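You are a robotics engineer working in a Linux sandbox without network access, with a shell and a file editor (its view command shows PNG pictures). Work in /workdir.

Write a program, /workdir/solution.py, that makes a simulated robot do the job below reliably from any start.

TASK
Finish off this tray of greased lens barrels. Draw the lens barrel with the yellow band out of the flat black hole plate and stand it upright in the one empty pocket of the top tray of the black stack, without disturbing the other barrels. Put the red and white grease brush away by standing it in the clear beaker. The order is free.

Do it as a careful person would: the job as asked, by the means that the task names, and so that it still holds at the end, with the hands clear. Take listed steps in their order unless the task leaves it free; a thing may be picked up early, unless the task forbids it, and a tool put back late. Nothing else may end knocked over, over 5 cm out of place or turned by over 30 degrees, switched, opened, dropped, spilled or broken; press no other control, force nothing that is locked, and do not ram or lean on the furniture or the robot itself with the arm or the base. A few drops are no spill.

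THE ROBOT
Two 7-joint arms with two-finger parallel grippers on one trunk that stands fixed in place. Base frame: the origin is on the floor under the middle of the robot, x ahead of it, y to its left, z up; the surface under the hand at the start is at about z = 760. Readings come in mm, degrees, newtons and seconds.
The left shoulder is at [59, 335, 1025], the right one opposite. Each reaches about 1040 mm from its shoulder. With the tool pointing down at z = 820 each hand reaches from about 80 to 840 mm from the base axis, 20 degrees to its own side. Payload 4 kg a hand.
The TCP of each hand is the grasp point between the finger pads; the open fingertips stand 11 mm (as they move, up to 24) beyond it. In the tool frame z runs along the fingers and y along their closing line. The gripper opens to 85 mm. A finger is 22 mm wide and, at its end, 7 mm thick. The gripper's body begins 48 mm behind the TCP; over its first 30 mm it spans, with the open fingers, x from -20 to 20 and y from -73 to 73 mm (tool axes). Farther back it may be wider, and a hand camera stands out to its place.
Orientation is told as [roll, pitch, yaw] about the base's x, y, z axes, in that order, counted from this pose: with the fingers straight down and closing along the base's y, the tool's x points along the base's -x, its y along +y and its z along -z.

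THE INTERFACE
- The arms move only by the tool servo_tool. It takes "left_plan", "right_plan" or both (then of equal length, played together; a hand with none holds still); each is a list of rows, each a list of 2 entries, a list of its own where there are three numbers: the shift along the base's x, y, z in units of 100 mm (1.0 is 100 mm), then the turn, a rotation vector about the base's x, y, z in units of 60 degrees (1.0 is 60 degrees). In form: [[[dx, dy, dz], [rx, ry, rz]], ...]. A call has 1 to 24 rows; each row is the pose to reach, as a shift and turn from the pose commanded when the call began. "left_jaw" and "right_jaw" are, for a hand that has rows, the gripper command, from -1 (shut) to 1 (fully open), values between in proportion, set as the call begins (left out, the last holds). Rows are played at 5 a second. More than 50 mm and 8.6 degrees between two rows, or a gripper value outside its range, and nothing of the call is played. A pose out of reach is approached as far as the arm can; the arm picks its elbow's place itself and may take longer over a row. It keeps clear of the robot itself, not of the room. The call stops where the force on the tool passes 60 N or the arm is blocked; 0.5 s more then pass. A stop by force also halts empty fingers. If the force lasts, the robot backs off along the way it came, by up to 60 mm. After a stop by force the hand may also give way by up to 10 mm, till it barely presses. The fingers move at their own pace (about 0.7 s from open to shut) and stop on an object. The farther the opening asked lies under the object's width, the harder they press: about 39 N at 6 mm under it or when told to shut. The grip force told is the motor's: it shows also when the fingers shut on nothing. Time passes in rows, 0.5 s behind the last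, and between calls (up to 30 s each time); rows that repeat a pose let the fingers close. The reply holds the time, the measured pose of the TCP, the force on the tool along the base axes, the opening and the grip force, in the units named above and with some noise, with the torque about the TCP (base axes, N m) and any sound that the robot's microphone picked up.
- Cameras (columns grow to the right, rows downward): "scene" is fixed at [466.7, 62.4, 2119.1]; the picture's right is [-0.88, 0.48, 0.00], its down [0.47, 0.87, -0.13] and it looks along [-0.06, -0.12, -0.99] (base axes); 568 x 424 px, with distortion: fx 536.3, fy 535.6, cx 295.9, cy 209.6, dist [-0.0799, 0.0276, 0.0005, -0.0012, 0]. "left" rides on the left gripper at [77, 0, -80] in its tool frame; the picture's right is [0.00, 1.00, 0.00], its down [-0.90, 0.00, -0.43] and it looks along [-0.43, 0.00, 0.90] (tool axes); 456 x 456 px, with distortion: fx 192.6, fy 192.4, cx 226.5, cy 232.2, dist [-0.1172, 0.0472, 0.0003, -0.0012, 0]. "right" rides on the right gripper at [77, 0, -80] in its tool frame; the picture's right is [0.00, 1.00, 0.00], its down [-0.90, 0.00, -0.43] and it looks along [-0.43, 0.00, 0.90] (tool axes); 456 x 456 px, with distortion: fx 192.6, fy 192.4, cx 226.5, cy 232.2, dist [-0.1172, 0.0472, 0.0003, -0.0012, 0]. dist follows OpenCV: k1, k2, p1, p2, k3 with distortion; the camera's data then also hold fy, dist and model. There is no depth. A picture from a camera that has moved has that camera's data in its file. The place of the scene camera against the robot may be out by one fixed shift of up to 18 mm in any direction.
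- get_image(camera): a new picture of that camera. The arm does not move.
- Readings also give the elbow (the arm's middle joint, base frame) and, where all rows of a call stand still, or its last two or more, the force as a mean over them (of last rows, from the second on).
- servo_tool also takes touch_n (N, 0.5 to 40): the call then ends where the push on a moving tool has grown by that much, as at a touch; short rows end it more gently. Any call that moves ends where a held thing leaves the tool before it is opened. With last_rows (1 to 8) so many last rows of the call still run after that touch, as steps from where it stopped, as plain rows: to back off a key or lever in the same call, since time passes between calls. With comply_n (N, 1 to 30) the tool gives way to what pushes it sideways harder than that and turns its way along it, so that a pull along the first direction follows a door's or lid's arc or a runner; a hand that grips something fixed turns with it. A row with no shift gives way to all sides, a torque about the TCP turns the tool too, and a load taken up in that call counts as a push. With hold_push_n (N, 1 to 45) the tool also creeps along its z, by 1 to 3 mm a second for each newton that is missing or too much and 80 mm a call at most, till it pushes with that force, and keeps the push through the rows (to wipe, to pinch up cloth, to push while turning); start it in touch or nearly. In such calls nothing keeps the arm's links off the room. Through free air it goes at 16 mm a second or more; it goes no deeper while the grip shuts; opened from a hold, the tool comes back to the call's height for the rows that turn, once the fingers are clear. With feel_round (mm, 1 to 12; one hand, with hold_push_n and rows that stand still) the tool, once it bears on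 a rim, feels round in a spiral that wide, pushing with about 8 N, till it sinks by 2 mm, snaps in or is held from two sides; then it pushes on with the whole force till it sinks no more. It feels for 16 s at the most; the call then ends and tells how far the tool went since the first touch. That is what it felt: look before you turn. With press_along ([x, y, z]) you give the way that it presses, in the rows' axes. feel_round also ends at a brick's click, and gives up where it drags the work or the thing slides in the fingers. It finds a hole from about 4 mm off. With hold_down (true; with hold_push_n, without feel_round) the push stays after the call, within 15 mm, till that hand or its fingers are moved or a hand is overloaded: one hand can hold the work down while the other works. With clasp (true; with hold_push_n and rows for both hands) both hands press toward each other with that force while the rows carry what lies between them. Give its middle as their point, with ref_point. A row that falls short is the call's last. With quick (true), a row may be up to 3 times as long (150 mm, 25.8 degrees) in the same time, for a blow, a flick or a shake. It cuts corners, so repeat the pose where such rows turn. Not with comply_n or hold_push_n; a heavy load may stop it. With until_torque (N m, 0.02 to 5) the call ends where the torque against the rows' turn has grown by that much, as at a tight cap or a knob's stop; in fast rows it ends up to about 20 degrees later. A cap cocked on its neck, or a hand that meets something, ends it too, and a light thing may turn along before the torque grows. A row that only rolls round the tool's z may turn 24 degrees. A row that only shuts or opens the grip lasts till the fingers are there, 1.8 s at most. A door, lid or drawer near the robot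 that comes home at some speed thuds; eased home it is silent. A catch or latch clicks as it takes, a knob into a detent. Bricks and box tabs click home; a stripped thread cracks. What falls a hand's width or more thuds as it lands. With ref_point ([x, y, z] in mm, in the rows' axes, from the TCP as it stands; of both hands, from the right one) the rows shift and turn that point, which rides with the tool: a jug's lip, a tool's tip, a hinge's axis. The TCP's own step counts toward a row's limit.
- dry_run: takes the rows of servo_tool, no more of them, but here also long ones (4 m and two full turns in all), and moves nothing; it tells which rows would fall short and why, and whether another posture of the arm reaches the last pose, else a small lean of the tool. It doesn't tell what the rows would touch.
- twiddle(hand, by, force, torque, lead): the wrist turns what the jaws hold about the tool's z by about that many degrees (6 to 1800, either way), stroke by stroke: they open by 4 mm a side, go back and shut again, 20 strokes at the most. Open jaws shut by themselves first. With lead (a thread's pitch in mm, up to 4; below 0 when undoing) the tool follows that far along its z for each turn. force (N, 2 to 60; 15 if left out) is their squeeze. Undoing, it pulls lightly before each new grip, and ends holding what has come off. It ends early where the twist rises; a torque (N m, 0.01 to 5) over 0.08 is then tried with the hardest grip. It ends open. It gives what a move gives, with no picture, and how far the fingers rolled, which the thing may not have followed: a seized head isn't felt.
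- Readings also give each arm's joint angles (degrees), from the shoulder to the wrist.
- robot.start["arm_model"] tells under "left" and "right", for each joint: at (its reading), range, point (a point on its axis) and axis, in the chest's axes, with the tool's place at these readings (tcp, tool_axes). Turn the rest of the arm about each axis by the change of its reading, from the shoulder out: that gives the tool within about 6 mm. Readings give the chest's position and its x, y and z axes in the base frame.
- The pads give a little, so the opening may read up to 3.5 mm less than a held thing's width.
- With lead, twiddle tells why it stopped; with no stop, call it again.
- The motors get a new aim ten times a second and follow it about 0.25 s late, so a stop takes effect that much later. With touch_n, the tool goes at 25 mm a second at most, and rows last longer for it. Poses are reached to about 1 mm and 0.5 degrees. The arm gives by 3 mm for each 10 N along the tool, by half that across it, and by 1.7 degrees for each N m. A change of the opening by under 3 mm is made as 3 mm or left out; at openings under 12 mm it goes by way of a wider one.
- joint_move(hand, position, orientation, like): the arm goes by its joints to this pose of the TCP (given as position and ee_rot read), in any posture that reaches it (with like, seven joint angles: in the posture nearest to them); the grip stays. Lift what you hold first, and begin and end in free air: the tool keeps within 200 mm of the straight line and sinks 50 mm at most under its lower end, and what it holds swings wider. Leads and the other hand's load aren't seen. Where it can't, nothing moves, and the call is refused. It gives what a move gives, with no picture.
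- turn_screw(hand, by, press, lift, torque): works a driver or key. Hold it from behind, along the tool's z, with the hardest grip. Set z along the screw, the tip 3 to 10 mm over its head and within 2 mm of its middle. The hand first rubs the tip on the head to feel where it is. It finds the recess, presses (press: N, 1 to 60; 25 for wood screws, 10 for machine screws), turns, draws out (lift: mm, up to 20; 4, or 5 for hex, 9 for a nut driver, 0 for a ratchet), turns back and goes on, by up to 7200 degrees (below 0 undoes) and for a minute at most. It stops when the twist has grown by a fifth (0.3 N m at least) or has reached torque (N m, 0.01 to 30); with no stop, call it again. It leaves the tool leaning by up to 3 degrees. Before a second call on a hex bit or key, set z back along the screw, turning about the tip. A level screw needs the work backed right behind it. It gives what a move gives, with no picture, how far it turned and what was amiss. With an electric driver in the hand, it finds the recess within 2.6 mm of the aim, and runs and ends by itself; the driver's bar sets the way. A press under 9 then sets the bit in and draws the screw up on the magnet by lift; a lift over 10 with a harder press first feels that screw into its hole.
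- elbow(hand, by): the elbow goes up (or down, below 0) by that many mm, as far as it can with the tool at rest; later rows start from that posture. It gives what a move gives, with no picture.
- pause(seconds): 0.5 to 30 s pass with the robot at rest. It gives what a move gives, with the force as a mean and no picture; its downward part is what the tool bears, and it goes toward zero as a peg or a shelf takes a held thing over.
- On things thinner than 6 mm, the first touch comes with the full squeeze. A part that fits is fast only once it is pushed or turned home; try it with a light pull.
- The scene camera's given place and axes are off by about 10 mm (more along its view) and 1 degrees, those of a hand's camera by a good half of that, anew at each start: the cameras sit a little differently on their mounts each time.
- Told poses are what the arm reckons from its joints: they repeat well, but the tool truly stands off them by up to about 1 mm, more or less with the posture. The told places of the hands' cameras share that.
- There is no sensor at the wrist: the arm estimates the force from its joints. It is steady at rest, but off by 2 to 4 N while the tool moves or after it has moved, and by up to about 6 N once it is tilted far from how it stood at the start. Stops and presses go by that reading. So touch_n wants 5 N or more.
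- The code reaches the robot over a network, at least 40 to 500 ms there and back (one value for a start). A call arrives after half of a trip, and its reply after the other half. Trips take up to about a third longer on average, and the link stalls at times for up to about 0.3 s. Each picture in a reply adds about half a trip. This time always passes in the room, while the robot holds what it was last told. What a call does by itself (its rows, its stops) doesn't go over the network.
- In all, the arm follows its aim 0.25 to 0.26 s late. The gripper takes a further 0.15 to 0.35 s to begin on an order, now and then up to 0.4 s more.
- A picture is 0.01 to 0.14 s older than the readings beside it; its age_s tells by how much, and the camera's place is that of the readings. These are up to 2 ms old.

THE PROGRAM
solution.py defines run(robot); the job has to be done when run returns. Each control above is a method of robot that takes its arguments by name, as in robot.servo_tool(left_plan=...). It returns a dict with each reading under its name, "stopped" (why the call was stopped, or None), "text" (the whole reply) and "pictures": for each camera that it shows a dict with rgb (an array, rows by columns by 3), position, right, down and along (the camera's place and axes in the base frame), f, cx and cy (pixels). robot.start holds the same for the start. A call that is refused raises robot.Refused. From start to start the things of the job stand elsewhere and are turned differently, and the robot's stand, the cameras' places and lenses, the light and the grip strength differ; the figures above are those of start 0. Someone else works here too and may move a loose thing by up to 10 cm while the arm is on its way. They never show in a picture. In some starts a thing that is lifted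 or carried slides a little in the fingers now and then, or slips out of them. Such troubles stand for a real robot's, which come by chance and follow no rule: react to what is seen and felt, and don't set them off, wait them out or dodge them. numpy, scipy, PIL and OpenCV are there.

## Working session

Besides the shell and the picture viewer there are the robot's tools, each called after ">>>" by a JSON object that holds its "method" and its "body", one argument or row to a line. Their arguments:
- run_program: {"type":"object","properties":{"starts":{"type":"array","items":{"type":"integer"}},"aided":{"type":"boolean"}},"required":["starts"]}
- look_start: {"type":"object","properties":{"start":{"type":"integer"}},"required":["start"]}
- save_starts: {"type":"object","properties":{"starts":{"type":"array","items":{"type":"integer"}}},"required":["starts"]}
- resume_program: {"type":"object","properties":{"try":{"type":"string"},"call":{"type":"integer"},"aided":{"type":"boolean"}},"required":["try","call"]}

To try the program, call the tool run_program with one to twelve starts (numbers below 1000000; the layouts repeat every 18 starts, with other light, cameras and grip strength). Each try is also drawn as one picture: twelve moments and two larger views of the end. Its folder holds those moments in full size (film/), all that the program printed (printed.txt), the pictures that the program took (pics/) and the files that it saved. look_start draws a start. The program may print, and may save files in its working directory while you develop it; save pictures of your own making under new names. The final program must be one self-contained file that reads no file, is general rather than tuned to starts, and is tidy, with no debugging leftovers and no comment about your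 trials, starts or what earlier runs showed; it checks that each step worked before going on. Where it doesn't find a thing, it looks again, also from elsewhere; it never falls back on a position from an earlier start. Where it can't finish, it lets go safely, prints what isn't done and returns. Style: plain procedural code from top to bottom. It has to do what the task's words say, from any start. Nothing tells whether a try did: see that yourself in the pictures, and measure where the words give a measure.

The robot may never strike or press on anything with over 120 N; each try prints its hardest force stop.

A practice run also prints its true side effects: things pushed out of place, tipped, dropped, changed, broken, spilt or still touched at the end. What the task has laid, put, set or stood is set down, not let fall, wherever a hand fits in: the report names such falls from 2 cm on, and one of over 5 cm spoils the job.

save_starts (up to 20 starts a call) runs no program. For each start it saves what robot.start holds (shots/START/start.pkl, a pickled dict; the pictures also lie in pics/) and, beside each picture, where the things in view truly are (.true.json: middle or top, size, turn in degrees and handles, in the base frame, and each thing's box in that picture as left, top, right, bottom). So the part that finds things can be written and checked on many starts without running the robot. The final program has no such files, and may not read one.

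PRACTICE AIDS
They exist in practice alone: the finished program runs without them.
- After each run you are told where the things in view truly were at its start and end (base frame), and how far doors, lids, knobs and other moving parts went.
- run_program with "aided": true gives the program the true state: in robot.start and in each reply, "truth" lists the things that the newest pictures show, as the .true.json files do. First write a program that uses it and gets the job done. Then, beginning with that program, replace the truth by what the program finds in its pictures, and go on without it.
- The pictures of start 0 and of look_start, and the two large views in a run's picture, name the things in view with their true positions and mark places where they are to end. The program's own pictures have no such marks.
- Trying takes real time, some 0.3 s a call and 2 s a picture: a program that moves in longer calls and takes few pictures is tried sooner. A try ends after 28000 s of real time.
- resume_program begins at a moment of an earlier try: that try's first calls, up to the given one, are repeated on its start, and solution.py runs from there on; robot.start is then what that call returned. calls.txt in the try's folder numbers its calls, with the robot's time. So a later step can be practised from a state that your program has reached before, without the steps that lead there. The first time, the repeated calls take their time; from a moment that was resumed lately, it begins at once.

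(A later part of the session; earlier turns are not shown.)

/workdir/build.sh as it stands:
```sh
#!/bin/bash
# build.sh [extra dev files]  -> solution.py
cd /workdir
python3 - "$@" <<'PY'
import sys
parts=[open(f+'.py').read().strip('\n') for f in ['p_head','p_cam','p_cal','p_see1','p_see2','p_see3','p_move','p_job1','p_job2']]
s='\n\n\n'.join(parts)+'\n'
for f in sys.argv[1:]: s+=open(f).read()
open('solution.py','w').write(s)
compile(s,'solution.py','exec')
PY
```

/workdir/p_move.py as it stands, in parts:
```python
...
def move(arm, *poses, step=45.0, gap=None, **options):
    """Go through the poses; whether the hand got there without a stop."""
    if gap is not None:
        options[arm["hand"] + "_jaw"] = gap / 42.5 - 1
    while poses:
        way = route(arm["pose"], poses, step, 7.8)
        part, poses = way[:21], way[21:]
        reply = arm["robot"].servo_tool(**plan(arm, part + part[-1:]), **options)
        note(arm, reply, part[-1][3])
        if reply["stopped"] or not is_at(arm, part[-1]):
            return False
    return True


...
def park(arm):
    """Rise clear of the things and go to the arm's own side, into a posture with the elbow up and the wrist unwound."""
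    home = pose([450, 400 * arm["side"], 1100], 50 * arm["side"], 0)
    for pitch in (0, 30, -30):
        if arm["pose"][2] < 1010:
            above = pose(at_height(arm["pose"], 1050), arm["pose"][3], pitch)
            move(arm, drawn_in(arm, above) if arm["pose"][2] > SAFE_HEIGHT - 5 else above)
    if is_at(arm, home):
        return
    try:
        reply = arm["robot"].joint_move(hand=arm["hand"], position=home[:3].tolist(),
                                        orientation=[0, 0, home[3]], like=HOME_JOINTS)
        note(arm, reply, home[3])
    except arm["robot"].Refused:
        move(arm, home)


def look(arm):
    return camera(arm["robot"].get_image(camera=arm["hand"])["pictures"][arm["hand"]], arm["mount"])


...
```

>>> {"method": "run_program", "body": {
  "starts": [8001,8002,8003,8004,8005,8006,8007,8008,8009,8010,8011,8012]
}}

```text
start 8001: the program ran to its end; ended at 178 s after 96 calls; force stops 0; side effects: none; picture: runs/042_start8001/film.png
truly, at the start (base frame, mm): sample lens barrel middle [484.0, -6.0, 790.0], turned -90.0 degrees; front right pocket top [488.0, 117.0, 854.0], turned -77.0 degrees; grease brush middle [434.0, -261.0, 764.0], turned 65.0 degrees; beaker top [750.0, -220.0, 764.0], turned -90.0 degrees; lens barrel middle [478.0, 161.0, 872.0], turned -90.0 degrees; lens barrel middle [468.0, 205.0, 872.0], turned -90.0 degrees; lens barrel middle [523.0, 172.0, 872.0], turned -90.0 degrees; lens barrel middle [533.0, 128.0, 872.0], turned -90.0 degrees; lens barrel middle [513.0, 216.0, 872.0], turned -90.0 degrees; lens barrel middle [458.0, 249.0, 872.0], turned -90.0 degrees; lens barrel middle [568.0, 182.0, 872.0], turned -90.0 degrees; lens barrel middle [578.0, 138.0, 872.0],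 turned -90.0 degrees; lens barrel middle [503.0, 259.0, 872.0], turned -90.0 degrees; lens barrel middle [558.0, 226.0, 872.0], turned -90.0 degrees; top blister tray middle [562.0, 204.0, 862.0], turned -77.0 degrees; lens barrel middle [548.0, 270.0, 872.0], turned -90.0 degrees
truly, at the end (base frame, mm): sample lens barrel middle [487.0, 118.0, 872.0], turned -90.0 degrees; front right pocket top [488.0, 117.0, 854.0], turned -77.0 degrees; grease brush middle [774.0, -208.0, 855.0], turned 20.0 degrees; beaker top [750.0, -220.0, 764.0], turned -90.0 degrees; lens barrel middle [503.0, 259.0, 872.0], turned -90.0 degrees; lens barrel middle [458.0, 249.0, 872.0], turned -90.0 degrees; lens barrel middle [548.0, 270.0, 872.0], turned -90.0 degrees; greased lens barrel middle [592.0, 280.0, 872.0], turned -136.0 degrees; lens barrel middle [513.0, 215.0, 872.0], turned -90.0 degrees; lens barrel middle [468.0, 205.0, 872.0], turned -90.0 degrees; lens barrel middle [558.0, 226.0, 872.0], turned -90.0 degrees; black mesh dust cover middle [462.0, -421.0, 794.0], its own corners [[397.0, -378.0, 762.0], [358.0, -476.0, 763.0], [556.0, -519.0, 765.0], [554.0, -328.0, 762.0]], 65% lying open; greased lens barrel middle [637.0, 290.0, 872.0], turned 155.0 degrees; greased lens barrel middle [602.0, 236.0, 872.0], turned -128.0 degrees; top blister tray middle [562.0, 204.0, 862.0], turned -77.0 degrees; lens barrel middle [523.0, 172.0, 872.0], turned -90.0 degrees
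truly, parts that move: loupe case lid turns from 0 (shut) to 100 (open) degrees: -0 at the start, -0 to -0 on the way, -0 at the end

start 8002: the program ran to its end; ended at 167 s after 96 calls; force stops 0; side effects: none; picture: runs/042_start8002/film.png
truly, at the start (base frame, mm): sample lens barrel middle [484.0, 44.0, 790.0], turned -90.0 degrees; front right pocket top [488.0, 167.0, 854.0], turned -77.0 degrees; grease brush middle [434.0, -211.0, 764.0], turned 65.0 degrees; beaker top [750.0, -170.0, 764.0], turned -90.0 degrees; lens barrel middle [478.0, 211.0, 872.0], turned -90.0 degrees; lens barrel middle [533.0, 178.0, 872.0], turned -90.0 degrees; lens barrel middle [468.0, 255.0, 872.0], turned -90.0 degrees; lens barrel middle [523.0, 222.0, 872.0], turned -90.0 degrees; lens barrel middle [513.0, 265.0, 872.0], turned -90.0 degrees; lens barrel middle [578.0, 188.0, 872.0], turned -90.0 degrees; lens barrel middle [458.0, 299.0, 872.0], turned -90.0 degrees; lens barrel middle [568.0, 232.0, 872.0], turned -90.0 degrees; lens barrel middle [503.0, 309.0, 872.0], turned -90.0 degrees; lens barrel middle [558.0, 276.0, 872.0], turned -90.0 degrees; top blister tray middle [562.0, 253.0, 862.0], turned -77.0 degrees; greased lens barrel middle [622.0, 198.0, 872.0], turned -137.0 degrees
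truly, at the end (base frame, mm): sample lens barrel middle [488.0, 167.0, 872.0], turned -89.0 degrees; front right pocket top [488.0, 167.0, 854.0], turned -77.0 degrees; grease brush middle [773.0, -157.0, 854.0], turned 25.0 degrees; beaker top [750.0, -170.0, 764.0], turned -90.0 degrees; lens barrel middle [458.0, 299.0, 872.0], turned -90.0 degrees; lens barrel middle [503.0, 309.0, 872.0], turned -90.0 degrees; lens barrel middle [548.0, 320.0, 872.0], turned -90.0 degrees; lens barrel middle [468.0, 255.0, 872.0], turned -90.0 degrees; lens barrel middle [513.0, 265.0, 872.0], turned -90.0 degrees; greased lens barrel middle [592.0, 330.0, 872.0], turned -136.0 degrees; lens barrel middle [558.0, 276.0, 872.0], turned -90.0 degrees; greased lens barrel middle [602.0, 286.0, 872.0], turned -128.0 degrees; lens barrel middle [478.0, 211.0, 872.0], turned -90.0 degrees; lens barrel middle [523.0, 222.0, 872.0], turned -90.0 degrees; greased lens barrel middle [637.0, 340.0, 872.0], turned 154.0 degrees; top blister tray middle [562.0, 253.0, 862.0], turned -77.0 degrees

start 8003: the program ran to its end; ended at 171 s after 96 calls; force stops 0; side effects: none; picture: runs/042_start8003/film.png
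truly, at the start (base frame, mm): sample lens barrel middle [534.0, 94.0, 790.0], turned -90.0 degrees; front right pocket top [538.0, 217.0, 854.0], turned -77.0 degrees; grease brush middle [484.0, -161.0, 764.0], turned 65.0 degrees; beaker top [800.0, -120.0, 764.0], turned -90.0 degrees; lens barrel middle [528.0, 261.0, 872.0], turned -90.0 degrees; lens barrel middle [518.0, 305.0, 872.0], turned -90.0 degrees; lens barrel middle [583.0, 228.0, 872.0], turned -90.0 degrees; lens barrel middle [573.0, 272.0, 872.0], turned -90.0 degrees; lens barrel middle [508.0, 349.0, 872.0], turned -90.0 degrees; lens barrel middle [563.0, 315.0, 872.0], turned -90.0 degrees; folded white wipe middle [457.0, -91.0, 765.0], its own corners [[461.0, -29.0, 761.0], [454.0, -29.0, 762.0], [450.0, -31.0, 763.0], [461.0, -33.0, 764.0]], 28% lying open; lens barrel middle [553.0, 359.0, 872.0], turned -90.0 degrees; lens barrel middle [628.0, 238.0, 872.0], turned -90.0 degrees; lens barrel middle [618.0, 282.0, 872.0], turned -90.0 degrees; lens barrel middle [484.0, 128.0, 790.0], turned -150.0 degrees; lens barrel middle [608.0, 326.0, 872.0], turned -90.0 degrees
truly, at the end (base frame, mm): sample lens barrel middle [537.0, 217.0, 872.0], turned -89.0 degrees; front right pocket top [538.0, 217.0, 854.0], turned -77.0 degrees; grease brush middle [823.0, -107.0, 854.0], turned 26.0 degrees; beaker top [800.0, -120.0, 764.0], turned -90.0 degrees; lens barrel middle [508.0, 349.0, 872.0], turned -90.0 degrees; lens barrel middle [553.0, 359.0, 872.0], turned -90.0 degrees; lens barrel middle [518.0, 305.0, 872.0], turned -90.0 degrees; lens barrel middle [563.0, 315.0, 872.0], turned -90.0 degrees; lens barrel middle [598.0, 370.0, 872.0], turned -90.0 degrees; lens barrel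 middle [528.0, 261.0, 872.0], turned -90.0 degrees; lens barrel middle [608.0, 326.0, 872.0], turned -90.0 degrees; lens barrel middle [573.0, 272.0, 872.0], turned -90.0 degrees; clear tray cover middle [519.0, -559.0, 858.0], turned -100.0 degrees; greased lens barrel middle [642.0, 380.0, 872.0], turned -136.0 degrees; clear tray cover middle [519.0, -559.0, 850.0], turned -100.0 degrees; top blister tray middle [612.0, 303.0, 862.0], turned -77.0 degrees

start 8004: the program ran to its end; ended at 182 s after 106 calls; force stops 0; side effects: none; picture: runs/042_start8004/film.png
truly, at the start (base frame, mm): sample lens barrel middle [534.0, 44.0, 790.0], turned -90.0 degrees; front right pocket top [538.0, 167.0, 854.0], turned -77.0 degrees; grease brush middle [484.0, -211.0, 764.0], turned 65.0 degrees; beaker top [858.0, -118.0, 764.0], turned -77.0 degrees; lens barrel middle [528.0, 211.0, 872.0], turned -90.0 degrees; lens barrel middle [518.0, 255.0, 872.0], turned -90.0 degrees; lens barrel middle [583.0, 178.0, 872.0], turned -90.0 degrees; lens barrel middle [573.0, 222.0, 872.0], turned -90.0 degrees; lens barrel middle [508.0, 299.0, 872.0], turned -90.0 degrees; lens barrel middle [563.0, 265.0, 872.0], turned -90.0 degrees; lens barrel middle [628.0, 188.0, 872.0], turned -90.0 degrees; lens barrel middle [618.0, 232.0, 872.0], turned -90.0 degrees; lens barrel middle [553.0, 309.0, 872.0], turned -90.0 degrees; lens barrel middle [608.0, 276.0, 872.0], turned -90.0 degrees; top blister tray middle [612.0, 253.0, 862.0], turned -77.0 degrees; lens barrel middle [484.0, 78.0, 790.0], turned -150.0 degrees
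truly, at the end (base frame, mm): sample lens barrel middle [538.0, 167.0, 872.0], turned -97.0 degrees; front right pocket top [538.0, 167.0, 854.0], turned -77.0 degrees; grease brush middle [881.0, -105.0, 855.0], turned 25.0 degrees; beaker top [858.0, -118.0, 764.0], turned -77.0 degrees; lens barrel middle [508.0, 299.0, 872.0], turned -90.0 degrees; lens barrel middle [553.0, 309.0, 872.0], turned -90.0 degrees; lens barrel middle [518.0, 255.0, 872.0], turned -90.0 degrees; lens barrel middle [598.0, 320.0, 872.0], turned -90.0 degrees; lens barrel middle [563.0, 265.0, 872.0], turned -90.0 degrees; lens barrel middle [608.0, 276.0, 872.0], turned -90.0 degrees; lens barrel middle [528.0, 211.0, 872.0], turned -90.0 degrees; greased lens barrel middle [642.0, 330.0, 872.0], turned -136.0 degrees; lens barrel middle [573.0, 222.0, 872.0], turned -90.0 degrees; black mesh dust cover middle [511.0, -372.0, 793.0], its own corners [[446.0, -328.0, 762.0], [409.0, -434.0, 762.0], [606.0, -470.0, 765.0], [605.0, -279.0, 762.0]], 66% lying open; top blister tray middle [612.0, 253.0, 862.0], turned -77.0 degrees; clear tray cover middle [519.0, -609.0, 858.0], turned -100.0 degrees
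truly, parts that move: bench scale tare button slides from 0 (shut) to 2 (open) mm: -0 at the start, -0 to -0 on the way, -0 at the end

start 8005: the program ran to its end; ended at 200 s after 96 calls; force stops 0; side effects: none; picture: runs/042_start8005/film.png
truly, at the start (base frame, mm): sample lens barrel middle [534.0, -6.0, 790.0], turned -90.0 degrees; front right pocket top [538.0, 117.0, 854.0], turned -77.0 degrees; grease brush middle [484.0, -261.0, 764.0], turned 65.0 degrees; beaker top [800.0, -220.0, 764.0], turned -90.0 degrees; lens barrel middle [528.0, 161.0, 872.0], turned -90.0 degrees; lens barrel middle [518.0, 205.0, 872.0], turned -90.0 degrees; lens barrel middle [508.0, 249.0, 872.0], turned -90.0 degrees; lens barrel middle [573.0, 172.0, 872.0], turned -90.0 degrees; lens barrel middle [563.0, 215.0, 872.0], turned -90.0 degrees; lens barrel middle [583.0, 128.0, 872.0], turned -90.0 degrees; lens barrel middle [553.0, 259.0, 872.0], turned -90.0 degrees; lens barrel middle [618.0, 182.0, 872.0], turned -90.0 degrees; lens barrel middle [608.0, 226.0, 872.0], turned -90.0 degrees; lens barrel middle [628.0, 138.0, 872.0], turned -90.0 degrees; top blister tray middle [612.0, 203.0, 862.0], turned -77.0 degrees; lens barrel middle [598.0, 270.0, 872.0], turned -90.0 degrees
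truly, at the end (base frame, mm): sample lens barrel middle [540.0, 115.0, 872.0], turned -89.0 degrees; front right pocket top [540.0, 115.0, 854.0], turned -76.0 degrees; grease brush middle [823.0, -207.0, 855.0], turned 20.0 degrees; beaker top [800.0, -220.0, 764.0], turned -90.0 degrees; lens barrel middle [508.0, 246.0, 872.0], turned -89.0 degrees; lens barrel middle [553.0, 257.0, 872.0], turned -89.0 degrees; lens barrel middle [598.0, 268.0, 872.0], turned -89.0 degrees; lens barrel middle [519.0, 203.0, 872.0], turned -89.0 degrees; black mesh dust cover middle [512.0, -421.0, 794.0], its own corners [[447.0, -378.0, 762.0], [408.0, -476.0, 763.0], [606.0, -520.0, 765.0], [604.0, -328.0, 762.0]], 65% lying open; lens barrel middle [564.0, 214.0, 872.0], turned -89.0 degrees; greased lens barrel middle [642.0, 279.0, 872.0], turned -135.0 degrees; lens barrel middle [609.0, 224.0, 872.0], turned -89.0 degrees; lens barrel middle [529.0, 159.0, 872.0], turned -89.0 degrees; greased lens barrel middle [687.0, 289.0, 872.0], turned 155.0 degrees; greased lens barrel middle [653.0, 235.0, 872.0], turned -127.0 degrees; lens barrel middle [574.0, 170.0, 872.0], turned -89.0 degrees
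truly, parts that move: loupe case lid turns from 0 (shut) to 100 (open) degrees: -0 at the start, -0 to -0 on the way, -0 at the end

start 8006: the program ran to its end; ended at 225 s after 121 calls; force stops 0; side effects: none; picture: runs/042_start8006/film.png
truly, at the start (base frame, mm): sample lens barrel middle [434.0, 94.0, 790.0], turned -90.0 degrees; front right pocket top [438.0, 217.0, 854.0], turned -77.0 degrees; grease brush middle [384.0, -161.0, 764.0], turned 65.0 degrees; beaker top [751.0, -130.0, 764.0], turned -52.0 degrees; lens barrel middle [428.0, 261.0, 872.0], turned -90.0 degrees; lens barrel middle [483.0, 228.0, 872.0], turned -90.0 degrees; lens barrel middle [473.0, 272.0, 872.0], turned -90.0 degrees; lens barrel middle [418.0, 305.0, 872.0], turned -90.0 degrees; lens barrel middle [463.0, 315.0, 872.0], turned -90.0 degrees; lens barrel middle [528.0, 238.0, 872.0], turned -90.0 degrees; lens barrel middle [408.0, 349.0, 872.0], turned -90.0 degrees; lens barrel middle [518.0, 282.0, 872.0], turned -90.0 degrees; lens barrel middle [453.0, 359.0, 872.0], turned -90.0 degrees; lens barrel middle [508.0, 326.0, 872.0], turned -90.0 degrees; top blister tray middle [512.0, 303.0, 862.0], turned -77.0 degrees; greased lens barrel middle [572.0, 248.0, 872.0], turned -137.0 degrees
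truly, at the end (base frame, mm): sample lens barrel middle [438.0, 218.0, 872.0], turned -115.0 degrees; front right pocket top [438.0, 217.0, 854.0], turned -77.0 degrees; grease brush middle [772.0, -114.0, 855.0], turned 27.0 degrees; beaker top [751.0, -130.0, 764.0], turned -52.0 degrees; lens barrel middle [453.0, 359.0, 872.0], turned -90.0 degrees; lens barrel middle [498.0, 370.0, 872.0], turned -90.0 degrees; lens barrel middle [408.0, 349.0, 872.0], turned -90.0 degrees; lens barrel middle [463.0, 315.0, 872.0], turned -90.0 degrees; lens barrel middle [508.0, 326.0, 872.0], turned -90.0 degrees; greased lens barrel middle [542.0, 380.0, 872.0], turned -136.0 degrees; lens barrel middle [418.0, 305.0, 872.0], turned -90.0 degrees; greased lens barrel middle [552.0, 336.0, 872.0], turned -128.0 degrees; lens barrel middle [473.0, 272.0, 872.0], turned -90.0 degrees; top blister tray middle [512.0, 303.0, 862.0], turned -77.0 degrees; lens barrel middle [518.0, 282.0, 872.0], turned -90.0 degrees; greased lens barrel middle [587.0, 390.0, 872.0], turned 155.0 degrees
truly, parts that move: bench scale tare button slides from 0 (shut) to 2 (open) mm: -0 at the start, -0 to -0 on the way, -0 at the end

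start 8007: the program ran to its end; ended at 175 s after 96 calls; force stops 0; side effects: none; picture: runs/042_start8007/film.png
truly, at the start (base frame, mm): sample lens barrel middle [484.0, 44.0, 790.0], turned -90.0 degrees; front right pocket top [488.0, 167.0, 854.0], turned -77.0 degrees; grease brush middle [434.0, -211.0, 764.0], turned 65.0 degrees; beaker top [750.0, -170.0, 764.0], turned -90.0 degrees; lens barrel middle [478.0, 211.0, 872.0], turned -90.0 degrees; lens barrel middle [468.0, 255.0, 872.0], turned -90.0 degrees; lens barrel middle [533.0, 178.0, 872.0], turned -90.0 degrees; lens barrel middle [523.0, 222.0, 872.0], turned -90.0 degrees; lens barrel middle [513.0, 265.0, 872.0], turned -90.0 degrees; lens barrel middle [458.0, 299.0, 872.0], turned -90.0 degrees; lens barrel middle [578.0, 188.0, 872.0], turned -90.0 degrees; lens barrel middle [568.0, 232.0, 872.0], turned -90.0 degrees; lens barrel middle [503.0, 309.0, 872.0], turned -90.0 degrees; lens barrel middle [558.0, 276.0, 872.0], turned -90.0 degrees; top blister tray middle [562.0, 253.0, 862.0], turned -77.0 degrees; lens barrel middle [548.0, 320.0, 872.0], turned -90.0 degrees
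truly, at the end (base frame, mm): sample lens barrel middle [488.0, 168.0, 872.0], turned -90.0 degrees; front right pocket top [488.0, 167.0, 854.0], turned -77.0 degrees; grease brush middle [773.0, -157.0, 854.0], turned 24.0 degrees; beaker top [750.0, -170.0, 764.0], turned -90.0 degrees; lens barrel middle [458.0, 299.0, 872.0], turned -90.0 degrees; lens barrel middle [503.0, 309.0, 872.0], turned -90.0 degrees; lens barrel middle [548.0, 320.0, 872.0], turned -90.0 degrees; lens barrel middle [468.0, 255.0, 872.0], turned -90.0 degrees; lens barrel middle [513.0, 265.0, 872.0], turned -90.0 degrees; greased lens barrel middle [592.0, 330.0, 872.0], turned -136.0 degrees; lens barrel middle [558.0, 276.0, 872.0], turned -90.0 degrees; greased lens barrel middle [602.0, 286.0, 872.0], turned -128.0 degrees; lens barrel middle [478.0, 211.0, 872.0], turned -90.0 degrees; lens barrel middle [523.0, 222.0, 872.0], turned -90.0 degrees; greased lens barrel middle [637.0, 340.0, 872.0], turned 154.0 degrees; top blister tray middle [562.0, 253.0, 862.0], turned -77.0 degrees

start 8008: the program ran to its end; ended at 176 s after 96 calls; force stops 0; side effects: none; picture: runs/042_start8008/film.png
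truly, at the start (base frame, mm): sample lens barrel middle [484.0, 44.0, 790.0], turned -90.0 degrees; front right pocket top [488.0, 167.0, 854.0], turned -77.0 degrees; grease brush middle [434.0, -211.0, 764.0], turned 65.0 degrees; beaker top [763.0, -129.0, 764.0], turned -65.0 degrees; lens barrel middle [478.0, 211.0, 872.0], turned -90.0 degrees; lens barrel middle [533.0, 178.0, 872.0], turned -90.0 degrees; lens barrel middle [523.0, 222.0, 872.0], turned -90.0 degrees; lens barrel middle [468.0, 255.0, 872.0], turned -90.0 degrees; lens barrel middle [578.0, 188.0, 872.0], turned -90.0 degrees; lens barrel middle [513.0, 265.0, 872.0], turned -90.0 degrees; lens barrel middle [568.0, 232.0, 872.0], turned -90.0 degrees; lens barrel middle [458.0, 299.0, 872.0], turned -90.0 degrees; top blister tray middle [562.0, 253.0, 862.0], turned -77.0 degrees; greased lens barrel middle [622.0, 198.0, 872.0], turned -137.0 degrees; lens barrel middle [558.0, 276.0, 872.0], turned -90.0 degrees; lens barrel middle [503.0, 309.0, 872.0], turned -90.0 degrees
truly, at the end (base frame, mm): sample lens barrel middle [488.0, 168.0, 872.0], turned -96.0 degrees; front right pocket top [488.0, 167.0, 854.0], turned -77.0 degrees; grease brush middle [786.0, -116.0, 854.0], turned 26.0 degrees; beaker top [763.0, -129.0, 764.0], turned -65.0 degrees; lens barrel middle [458.0, 299.0, 872.0], turned -90.0 degrees; lens barrel middle [503.0, 309.0, 872.0], turned -90.0 degrees; lens barrel middle [548.0, 320.0, 872.0], turned -90.0 degrees; lens barrel middle [468.0, 255.0, 872.0], turned -90.0 degrees; lens barrel middle [513.0, 265.0, 872.0], turned -90.0 degrees; greased lens barrel middle [592.0, 330.0, 872.0], turned -136.0 degrees; lens barrel middle [558.0, 276.0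, 872.0], turned -90.0 degrees; greased lens barrel middle [602.0, 286.0, 872.0], turned -128.0 degrees; lens barrel middle [478.0, 211.0, 872.0], turned -90.0 degrees; lens barrel middle [523.0, 222.0, 872.0], turned -90.0 degrees; greased lens barrel middle [637.0, 340.0, 872.0], turned 154.0 degrees; top blister tray middle [562.0, 253.0, 862.0], turned -77.0 degrees

start 8009: the program ran to its end; ended at 172 s after 96 calls; force stops 0; side effects: none; picture: runs/042_start8009/film.png
truly, at the start (base frame, mm): sample lens barrel middle [484.0, 94.0, 790.0], turned -90.0 degrees; front right pocket top [488.0, 217.0, 854.0], turned -77.0 degrees; grease brush middle [434.0, -161.0, 764.0], turned 65.0 degrees; beaker top [750.0, -120.0, 764.0], turned -90.0 degrees; lens barrel middle [478.0, 261.0, 872.0], turned -90.0 degrees; lens barrel middle [533.0, 228.0, 872.0], turned -90.0 degrees; lens barrel middle [468.0, 305.0, 872.0], turned -90.0 degrees; lens barrel middle [523.0, 272.0, 872.0], turned -90.0 degrees; lens barrel middle [513.0, 315.0, 872.0], turned -90.0 degrees; lens barrel middle [578.0, 238.0, 872.0], turned -90.0 degrees; lens barrel middle [458.0, 349.0, 872.0], turned -90.0 degrees; lens barrel middle [568.0, 282.0, 872.0], turned -90.0 degrees; top blister tray middle [562.0, 303.0, 862.0], turned -77.0 degrees; lens barrel middle [503.0, 359.0, 872.0], turned -90.0 degrees; lens barrel middle [558.0, 326.0, 872.0], turned -90.0 degrees; lens barrel middle [434.0, 128.0, 790.0], turned -150.0 degrees
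truly, at the end (base frame, mm): sample lens barrel middle [488.0, 217.0, 872.0], turned -99.0 degrees; front right pocket top [488.0, 217.0, 854.0], turned -77.0 degrees; grease brush middle [773.0, -107.0, 854.0], turned 28.0 degrees; beaker top [750.0, -120.0, 764.0], turned -90.0 degrees; lens barrel middle [458.0, 349.0, 872.0], turned -90.0 degrees; lens barrel middle [503.0, 359.0, 872.0], turned -90.0 degrees; lens barrel middle [468.0, 305.0, 872.0], turned -90.0 degrees; lens barrel middle [548.0, 370.0, 872.0], turned -90.0 degrees; lens barrel middle [513.0, 315.0, 872.0], turned -90.0 degrees; lens barrel middle [558.0, 326.0, 872.0], turned -90.0 degrees; lens barrel middle [478.0, 261.0, 872.0], turned -90.0 degrees; greased lens barrel middle [592.0, 380.0, 872.0], turned -136.0 degrees; lens barrel middle [523.0, 272.0, 872.0], turned -90.0 degrees; top blister tray middle [562.0, 303.0, 862.0], turned -77.0 degrees; greased lens barrel middle [602.0, 336.0, 872.0], turned -128.0 degrees; lens barrel middle [568.0, 282.0, 872.0], turned -90.0 degrees

start 8010: the program ran to its end; ended at 176 s after 96 calls; force stops 0; side effects: none; picture: runs/042_start8010/film.png
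truly, at the start (base frame, mm): sample lens barrel middle [434.0, 44.0, 790.0], turned -90.0 degrees; front right pocket top [438.0, 167.0, 854.0], turned -77.0 degrees; grease brush middle [384.0, -211.0, 764.0], turned 65.0 degrees; beaker top [700.0, -170.0, 764.0], turned -90.0 degrees; lens barrel middle [428.0, 211.0, 872.0], turned -90.0 degrees; lens barrel middle [483.0, 178.0, 872.0], turned -90.0 degrees; lens barrel middle [473.0, 222.0, 872.0], turned -90.0 degrees; lens barrel middle [418.0, 255.0, 872.0], turned -90.0 degrees; lens barrel middle [463.0, 266.0, 872.0], turned -90.0 degrees; lens barrel middle [528.0, 188.0, 872.0], turned -90.0 degrees; lens barrel middle [518.0, 232.0, 872.0], turned -90.0 degrees; lens barrel middle [408.0, 299.0, 872.0], turned -90.0 degrees; lens barrel middle [508.0, 276.0, 872.0], turned -90.0 degrees; lens barrel middle [453.0, 309.0, 872.0], turned -90.0 degrees; top blister tray middle [512.0, 254.0, 862.0], turned -77.0 degrees; greased lens barrel middle [572.0, 198.0, 872.0], turned -137.0 degrees
truly, at the end (base frame, mm): sample lens barrel middle [438.0, 168.0, 872.0], turned -85.0 degrees; front right pocket top [438.0, 167.0, 854.0], turned -77.0 degrees; grease brush middle [723.0, -156.0, 855.0], turned 24.0 degrees; beaker top [700.0, -170.0, 764.0], turned -90.0 degrees; lens barrel middle [453.0, 309.0, 872.0], turned -90.0 degrees; lens barrel middle [498.0, 320.0, 872.0], turned -90.0 degrees; lens barrel middle [408.0, 299.0, 872.0], turned -90.0 degrees; greased lens barrel middle [542.0, 330.0, 872.0], turned -136.0 degrees; lens barrel middle [463.0, 265.0, 872.0], turned -90.0 degrees; lens barrel middle [508.0, 276.0, 872.0], turned -90.0 degrees; lens barrel middle [418.0, 255.0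, 872.0], turned -90.0 degrees; greased lens barrel middle [587.0, 340.0, 872.0], turned 155.0 degrees; greased lens barrel middle [552.0, 286.0, 872.0], turned -128.0 degrees; top blister tray middle [512.0, 254.0, 862.0], turned -77.0 degrees; lens barrel middle [473.0, 222.0, 872.0], turned -90.0 degrees; greased lens barrel middle [597.0, 296.0, 872.0], turned -67.0 degrees

start 8011: the program ran to its end; ended at 178 s after 96 calls; force stops 0; side effects: none; picture: runs/042_start8011/film.png
truly, at the start (base frame, mm): sample lens barrel middle [484.0, 44.0, 790.0], turned -90.0 degrees; front right pocket top [488.0, 167.0, 854.0], turned -77.0 degrees; grease brush middle [434.0, -211.0, 764.0], turned 65.0 degrees; beaker top [750.0, -170.0, 764.0], turned -90.0 degrees; lens barrel middle [478.0, 211.0, 872.0], turned -90.0 degrees; lens barrel middle [533.0, 178.0, 872.0], turned -90.0 degrees; lens barrel middle [523.0, 222.0, 872.0], turned -90.0 degrees; lens barrel middle [468.0, 255.0, 872.0], turned -90.0 degrees; lens barrel middle [578.0, 188.0, 872.0], turned -90.0 degrees; lens barrel middle [513.0, 265.0, 872.0], turned -90.0 degrees; lens barrel middle [568.0, 232.0, 872.0], turned -90.0 degrees; lens barrel middle [458.0, 299.0, 872.0], turned -90.0 degrees; folded white wipe middle [407.0, -141.0, 765.0], its own corners [[411.0, -79.0, 761.0], [404.0, -79.0, 762.0], [400.0, -81.0, 763.0], [411.0, -83.0, 764.0]], 28% lying open; top blister tray middle [562.0, 253.0, 862.0], turned -77.0 degrees; lens barrel middle [558.0, 276.0, 872.0], turned -90.0 degrees; greased lens barrel middle [622.0, 198.0, 872.0], turned -137.0 degrees
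truly, at the end (base frame, mm): sample lens barrel middle [488.0, 168.0, 872.0], turned -99.0 degrees; front right pocket top [488.0, 167.0, 854.0], turned -77.0 degrees; grease brush middle [773.0, -157.0, 855.0], turned 22.0 degrees; beaker top [750.0, -170.0, 764.0], turned -90.0 degrees; lens barrel middle [458.0, 299.0, 872.0], turned -90.0 degrees; lens barrel middle [503.0, 309.0, 872.0], turned -90.0 degrees; lens barrel middle [548.0, 320.0, 872.0], turned -90.0 degrees; lens barrel middle [468.0, 255.0, 872.0], turned -90.0 degrees; lens barrel middle [513.0, 265.0, 872.0], turned -90.0 degrees; greased lens barrel middle [592.0, 330.0, 872.0], turned -136.0 degrees; lens barrel middle [558.0, 276.0, 872.0], turned -90.0 degrees; greased lens barrel middle [602.0, 286.0, 872.0], turned -128.0 degrees; lens barrel middle [478.0, 211.0, 872.0], turned -90.0 degrees; lens barrel middle [523.0, 222.0, 872.0], turned -90.0 degrees; greased lens barrel middle [637.0, 340.0, 872.0], turned 154.0 degrees; top blister tray middle [562.0, 253.0, 862.0], turned -77.0 degrees

start 8012: the program ran to its end; ended at 557 s after 319 calls; force stops 0; side effects: none; picture: runs/042_start8012/film.png
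truly, at the start (base frame, mm): sample lens barrel middle [484.0, -56.0, 790.0], turned -90.0 degrees; front right pocket top [488.0, 67.0, 854.0], turned -77.0 degrees; grease brush middle [434.0, -311.0, 764.0], turned 65.0 degrees; beaker top [750.0, -270.0, 764.0], turned -90.0 degrees; lens barrel middle [533.0, 78.0, 872.0], turned -90.0 degrees; lens barrel middle [578.0, 88.0, 872.0], turned -90.0 degrees; lens barrel middle [523.0, 122.0, 872.0], turned -90.0 degrees; lens barrel middle [568.0, 132.0, 872.0], turned -90.0 degrees; lens barrel middle [478.0, 111.0, 872.0], turned -90.0 degrees; greased lens barrel middle [622.0, 98.0, 872.0], turned -137.0 degrees; greased lens barrel middle [612.0, 142.0, 872.0], turned -8.0 degrees; lens barrel middle [513.0, 165.0, 872.0], turned -90.0 degrees; lens barrel middle [558.0, 176.0, 872.0], turned -90.0 degrees; top blister tray middle [562.0, 153.0, 862.0], turned -77.0 degrees; lens barrel middle [468.0, 155.0, 872.0], turned -90.0 degrees; greased lens barrel middle [667.0, 108.0, 872.0], turned 8.0 degrees
truly, at the end (base frame, mm): sample lens barrel middle [487.0, 69.0, 872.0], turned 26.0 degrees; front right pocket top [488.0, 68.0, 854.0], turned -77.0 degrees; grease brush middle [774.0, -259.0, 855.0], turned 16.0 degrees; beaker top [750.0, -270.0, 764.0], turned -90.0 degrees; lens barrel middle [503.0, 209.0, 872.0], turned -90.0 degrees; lens barrel middle [458.0, 199.0, 872.0], turned -90.0 degrees; lens barrel middle [548.0, 220.0, 872.0], turned -90.0 degrees; black mesh dust cover middle [461.0, -472.0, 792.0], its own corners [[399.0, -429.0, 762.0], [359.0, -534.0, 762.0], [556.0, -570.0, 765.0], [555.0, -379.0, 762.0]], 66% lying open; greased lens barrel middle [592.0, 230.0, 872.0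], turned -136.0 degrees; lens barrel middle [513.0, 166.0, 872.0], turned -90.0 degrees; lens barrel middle [468.0, 155.0, 872.0], turned -90.0 degrees; greased lens barrel middle [637.0, 240.0, 872.0], turned 154.0 degrees; lens barrel middle [558.0, 176.0, 872.0], turned -90.0 degrees; greased lens barrel middle [602.0, 186.0, 872.0], turned -128.0 degrees; grease dish middle [527.0, -286.0, 773.0], turned -90.0 degrees; top blister tray middle [562.0, 154.0, 862.0], turned -77.0 degrees
truly, parts that move: loupe case lid turns from 0 (shut) to 100 (open) degrees: -0 at the start, -0 to -0 on the way, -0 at the end
```

View /workdir/runs/042_start8012/film.png

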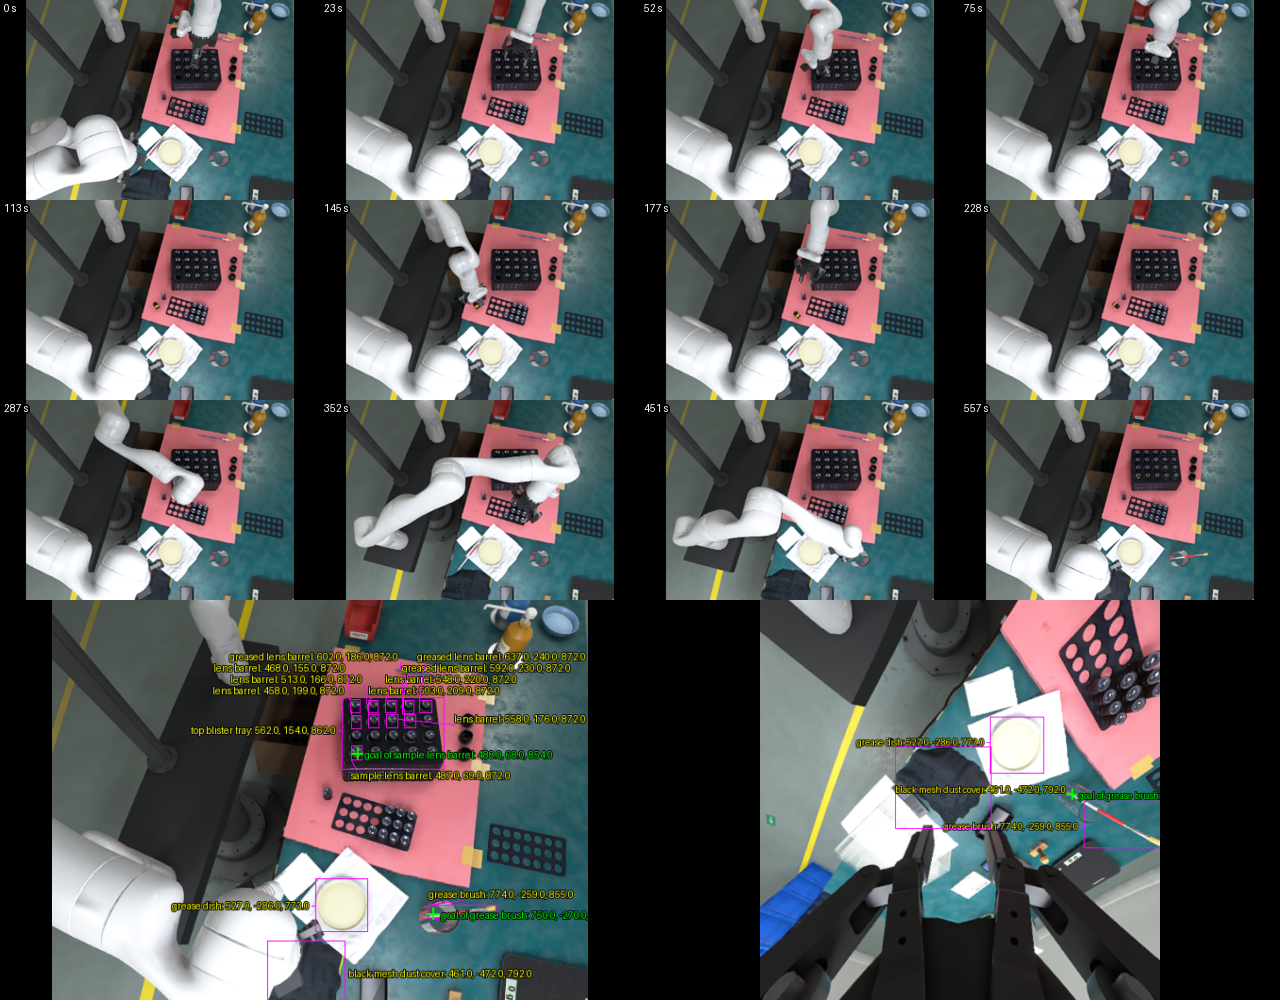

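```bash
cd /workdir && ls runs/042_start8012 runs/042_start8012/pics | head -30; cat runs/042_start8012/printed.txt; awk '{printf "%s | ", $0} END {print ""}' runs/042_start8012/calls.txt | sed 's/servo_tool/S/g; s/get_image/I/g; s/dry_run/D/g; s/joint_move/JOINT/g' | cut -c1-6000
```

```text
runs/042_start8012:
calls.txt
film
film.png
pics
printed.txt
solution.py

runs/042_start8012/pics:
000_left.json
000_left.png
000_right.json
000_right.png
000_scene.json
000_scene.png
006_left.json
006_left.png
008_left.json
008_left.png
010_left.json
010_left.png
013_left.json
013_left.png
015_left.json
015_left.png
018_left.json
018_left.png
020_left.json
020_left.png
022_left.json
1 6.3 s JOINT | 2 9.1 s JOINT | 3 12.0 s S | 4 12.1 s I | 5 13.9 s S | 6 14.0 s I | 7 16.0 s S | 8 16.2 s I | 9 18.0 s S | 10 18.2 s I | 11 20.6 s S | 12 20.7 s I | 13 23.1 s S | 14 23.3 s I | 15 25.9 s S | 16 26.1 s I | 17 27.9 s S | 18 28.0 s I | 19 32.2 s S | 20 32.4 s I | 21 35.1 s S | 22 35.3 s I | 23 37.9 s S | 24 38.1 s I | 25 40.3 s S | 26 40.5 s I | 27 42.3 s D | 28 42.5 s D | 29 45.0 s S | 30 45.2 s I | 31 48.4 s S | 32 49.9 s S | 33 51.8 s S | 34 53.3 s S | 35 56.4 s JOINT | 36 59.2 s S | 37 59.4 s I | 38 61.6 s S | 39 61.8 s I | 40 64.4 s S | 41 64.5 s I | 42 67.2 s S | 43 67.5 s I | 44 69.7 s S | 45 69.9 s I | 46 72.6 s S | 47 72.8 s I | 48 75.4 s S | 49 75.5 s I | 50 77.7 s S | 51 77.9 s I | 52 79.3 s D | 53 79.5 s D | 54 82.0 s S | 55 82.2 s I | 56 85.4 s S | 57 86.9 s S | 58 92.0 s S | 59 95.4 s S | 60 96.7 s S | 61 99.4 s S | 62 102.6 s S | 63 112.6 s JOINT | 64 116.1 s S | 65 116.2 s I | 66 118.4 s S | 67 118.5 s I | 68 121.1 s S | 69 121.3 s I | 70 123.9 s S | 71 124.1 s I | 72 127.1 s S | 73 127.3 s I | 74 130.0 s S | 75 130.2 s I | 76 132.9 s S | 77 133.1 s I | 78 135.3 s S | 79 135.4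 s I | 80 136.9 s D | 81 137.1 s D | 82 137.3 s D | 83 137.4 s D | 84 137.6 s D | 85 137.8 s D | 86 138.0 s D | 87 138.2 s D | 88 138.4 s D | 89 138.6 s D | 90 138.7 s D | 91 138.9 s D | 92 139.1 s D | 93 139.4 s D | 94 139.6 s D | 95 139.7 s D | 96 140.0 s D | 97 140.1 s D | 98 144.6 s S | 99 144.8 s I | 100 148.0 s S | 101 149.5 s S | 102 151.2 s S | 103 154.5 s S | 104 155.7 s S | 105 156.8 s S | 106 158.7 s S | 107 167.7 s JOINT | 108 171.3 s S | 109 171.5 s I | 110 173.8 s S | 111 174.0 s I | 112 176.6 s S | 113 176.8 s I | 114 179.7 s S | 115 179.8 s I | 116 183.3 s S | 117 183.5 s I | 118 186.2 s S | 119 186.4 s I | 120 189.0 s S | 121 189.2 s I | 122 191.3 s S | 123 191.5 s I | 124 193.0 s D | 125 193.2 s D | 126 193.3 s D | 127 193.5 s D | 128 193.7 s D | 129 193.9 s D | 130 194.0 s D | 131 194.3 s D | 132 194.5 s D | 133 194.7 s D | 134 194.9 s D | 135 195.1 s D | 136 195.2 s D | 137 195.4 s D | 138 195.6 s D | 139 195.8 s D | 140 196.0 s D | 141 196.2 s D | 142 199.6 s S | 143 199.8 s I | 144 203.0 s S | 145 204.5 s S | 146 209.6 s S | 147 211.5 s S | 148 214.8 s S | 149 216.2 s S | 150 217.2 s S | 151 219.1 s S | 152 227.7 s JOINT | 153 231.1 s S | 154 231.3 s I | 155 233.5 s S | 156 233.6 s I | 157 236.2 s S | 158 236.4 s I | 159 239.1 s S | 160 239.3 s I | 161 242.2 s S | 162 242.4 s I | 163 245.2 s S | 164 245.4 s I | 165 248.3 s S | 166 248.6 s I | 167 250.7 s S | 168 250.9 s I | 169 252.5 s D | 170 252.6 s D | 171 258.6 s S | 172 259.7 s S | 173 259.8 s I | 174 263.0 s S | 175 264.3 s S | 176 269.5 s S | 177 269.7 s I | 178 272.3 s S | 179 273.4 s S | 180 275.2 s S | 181 276.3 s S | 182 278.1 s S | 183 279.2 s S | 184 281.1 s S | 185 282.1 s S | 186 283.8 s S | 187 284.9 s S | 188 287.0 s S | 189 288.1 s S | 190 289.9 s S | 191 291.1 s S | 192 292.7 s S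 | 193 293.8 s S | 194 295.6 s S | 195 296.7 s S | 196 298.6 s S | 197 299.7 s S | 198 301.6 s S | 199 302.7 s S | 200 305.4 s S | 201 306.7 s S | 202 307.8 s S | 203 309.7 s S | 204 314.8 s JOINT | 205 317.4 s S | 206 317.6 s I | 207 319.8 s S | 208 320.0 s I | 209 322.6 s S | 210 322.7 s I | 211 325.4 s S | 212 325.6 s I | 213 333.0 s JOINT | 214 333.2 s I | 215 336.1 s S | 216 336.2 s I | 217 337.9 s S | 218 338.1 s I | 219 340.2 s S | 220 340.4 s I | 221 342.4 s S | 222 342.6 s I | 223 344.9 s S | 224 345.1 s I | 225 347.5 s S | 226 347.6 s I | 227 350.3 s S | 228 350.4 s I | 229 352.4 s S | 230 352.6 s I | 231 362.3 s S | 232 362.4 s I | 233 365.6 s S | 234 365.7 s I | 235 368.1 s S | 236 368.3 s I | 237 370.7 s S | 238 380.3 s JOINT | 239 380.4 s D | 240 383.5 s S | 241 383.7 s I | 242 385.2 s S | 243 385.3 s I | 244 389.5 s S | 245 390.5 s S | 246 392.1 s S | 247 395.4 s S | 248 395.5 s I | 249 397.2 s S | 250 399.9 s S | 251 406.2 s JOINT | 252 408.3 s S | 253 408.4 s I | 254 410.6 s S | 255 410.8 s I | 256 414.1 s S | 257 414.3 s I | 258 417.1 s S | 259 417.3 s I | 260 422.8 s S | 261 423.1 s I | 262 425.5 s S | 263 425.7 s I | 264 428.1 s S | 265 428.2 s I | 266 430.6 s S | 267 440.3 s JOINT | 268 440.5 s D | 269 444.4 s S | 270 444.6 s I | 271 446.0 s S | 272 446.1 s I | 273 450.4 s S | 274 451.4 s S | 275 452.9 s S | 276 456.4 s S | 277 458.6 s S | 278 459.9 s S | 279 462.0 s S | 280 466.4 s JOINT | 281 468.3 s S | 282 468.5 s I | 283 470.6 s S | 284 470.8 s I | 285 473.4 s S | 286 473.6 s I | 287 476.8 s S | 288 476.9 s I | 289 482.0 s S | 290 482.2 s I | 291 484.6 s S | 292 484.7 s I | 293 487.3 s S | 294 487.4 s I | 295 489.7 s S | 296 499.3 s JOINT | 297 499.5 s D | 298 502.6 s S | 299 502.7 s I | 300 504.1 s S | 301 504.4 s I | 302 508.4 s S | 303 509.6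 s S | 304 511.0 s S | 305 514.3 s S | 306 514.5 s I | 307 519.3 s S | 308 521.5 s S | 309 523.0 s S | 310 524.3 s S | 311 528.6 s S | 312 535.5 s JOINT | 313 538.5 s S | 314 538.7 s I | 315 541.1 s S | 316 541.3 s I | 317 543.6 s S | 318 543.9 s I | 319 556.6 s JOINT | 
```

```bash
cd /workdir && ./build.sh devwrap.py && echo ok
```

```text
ok
```

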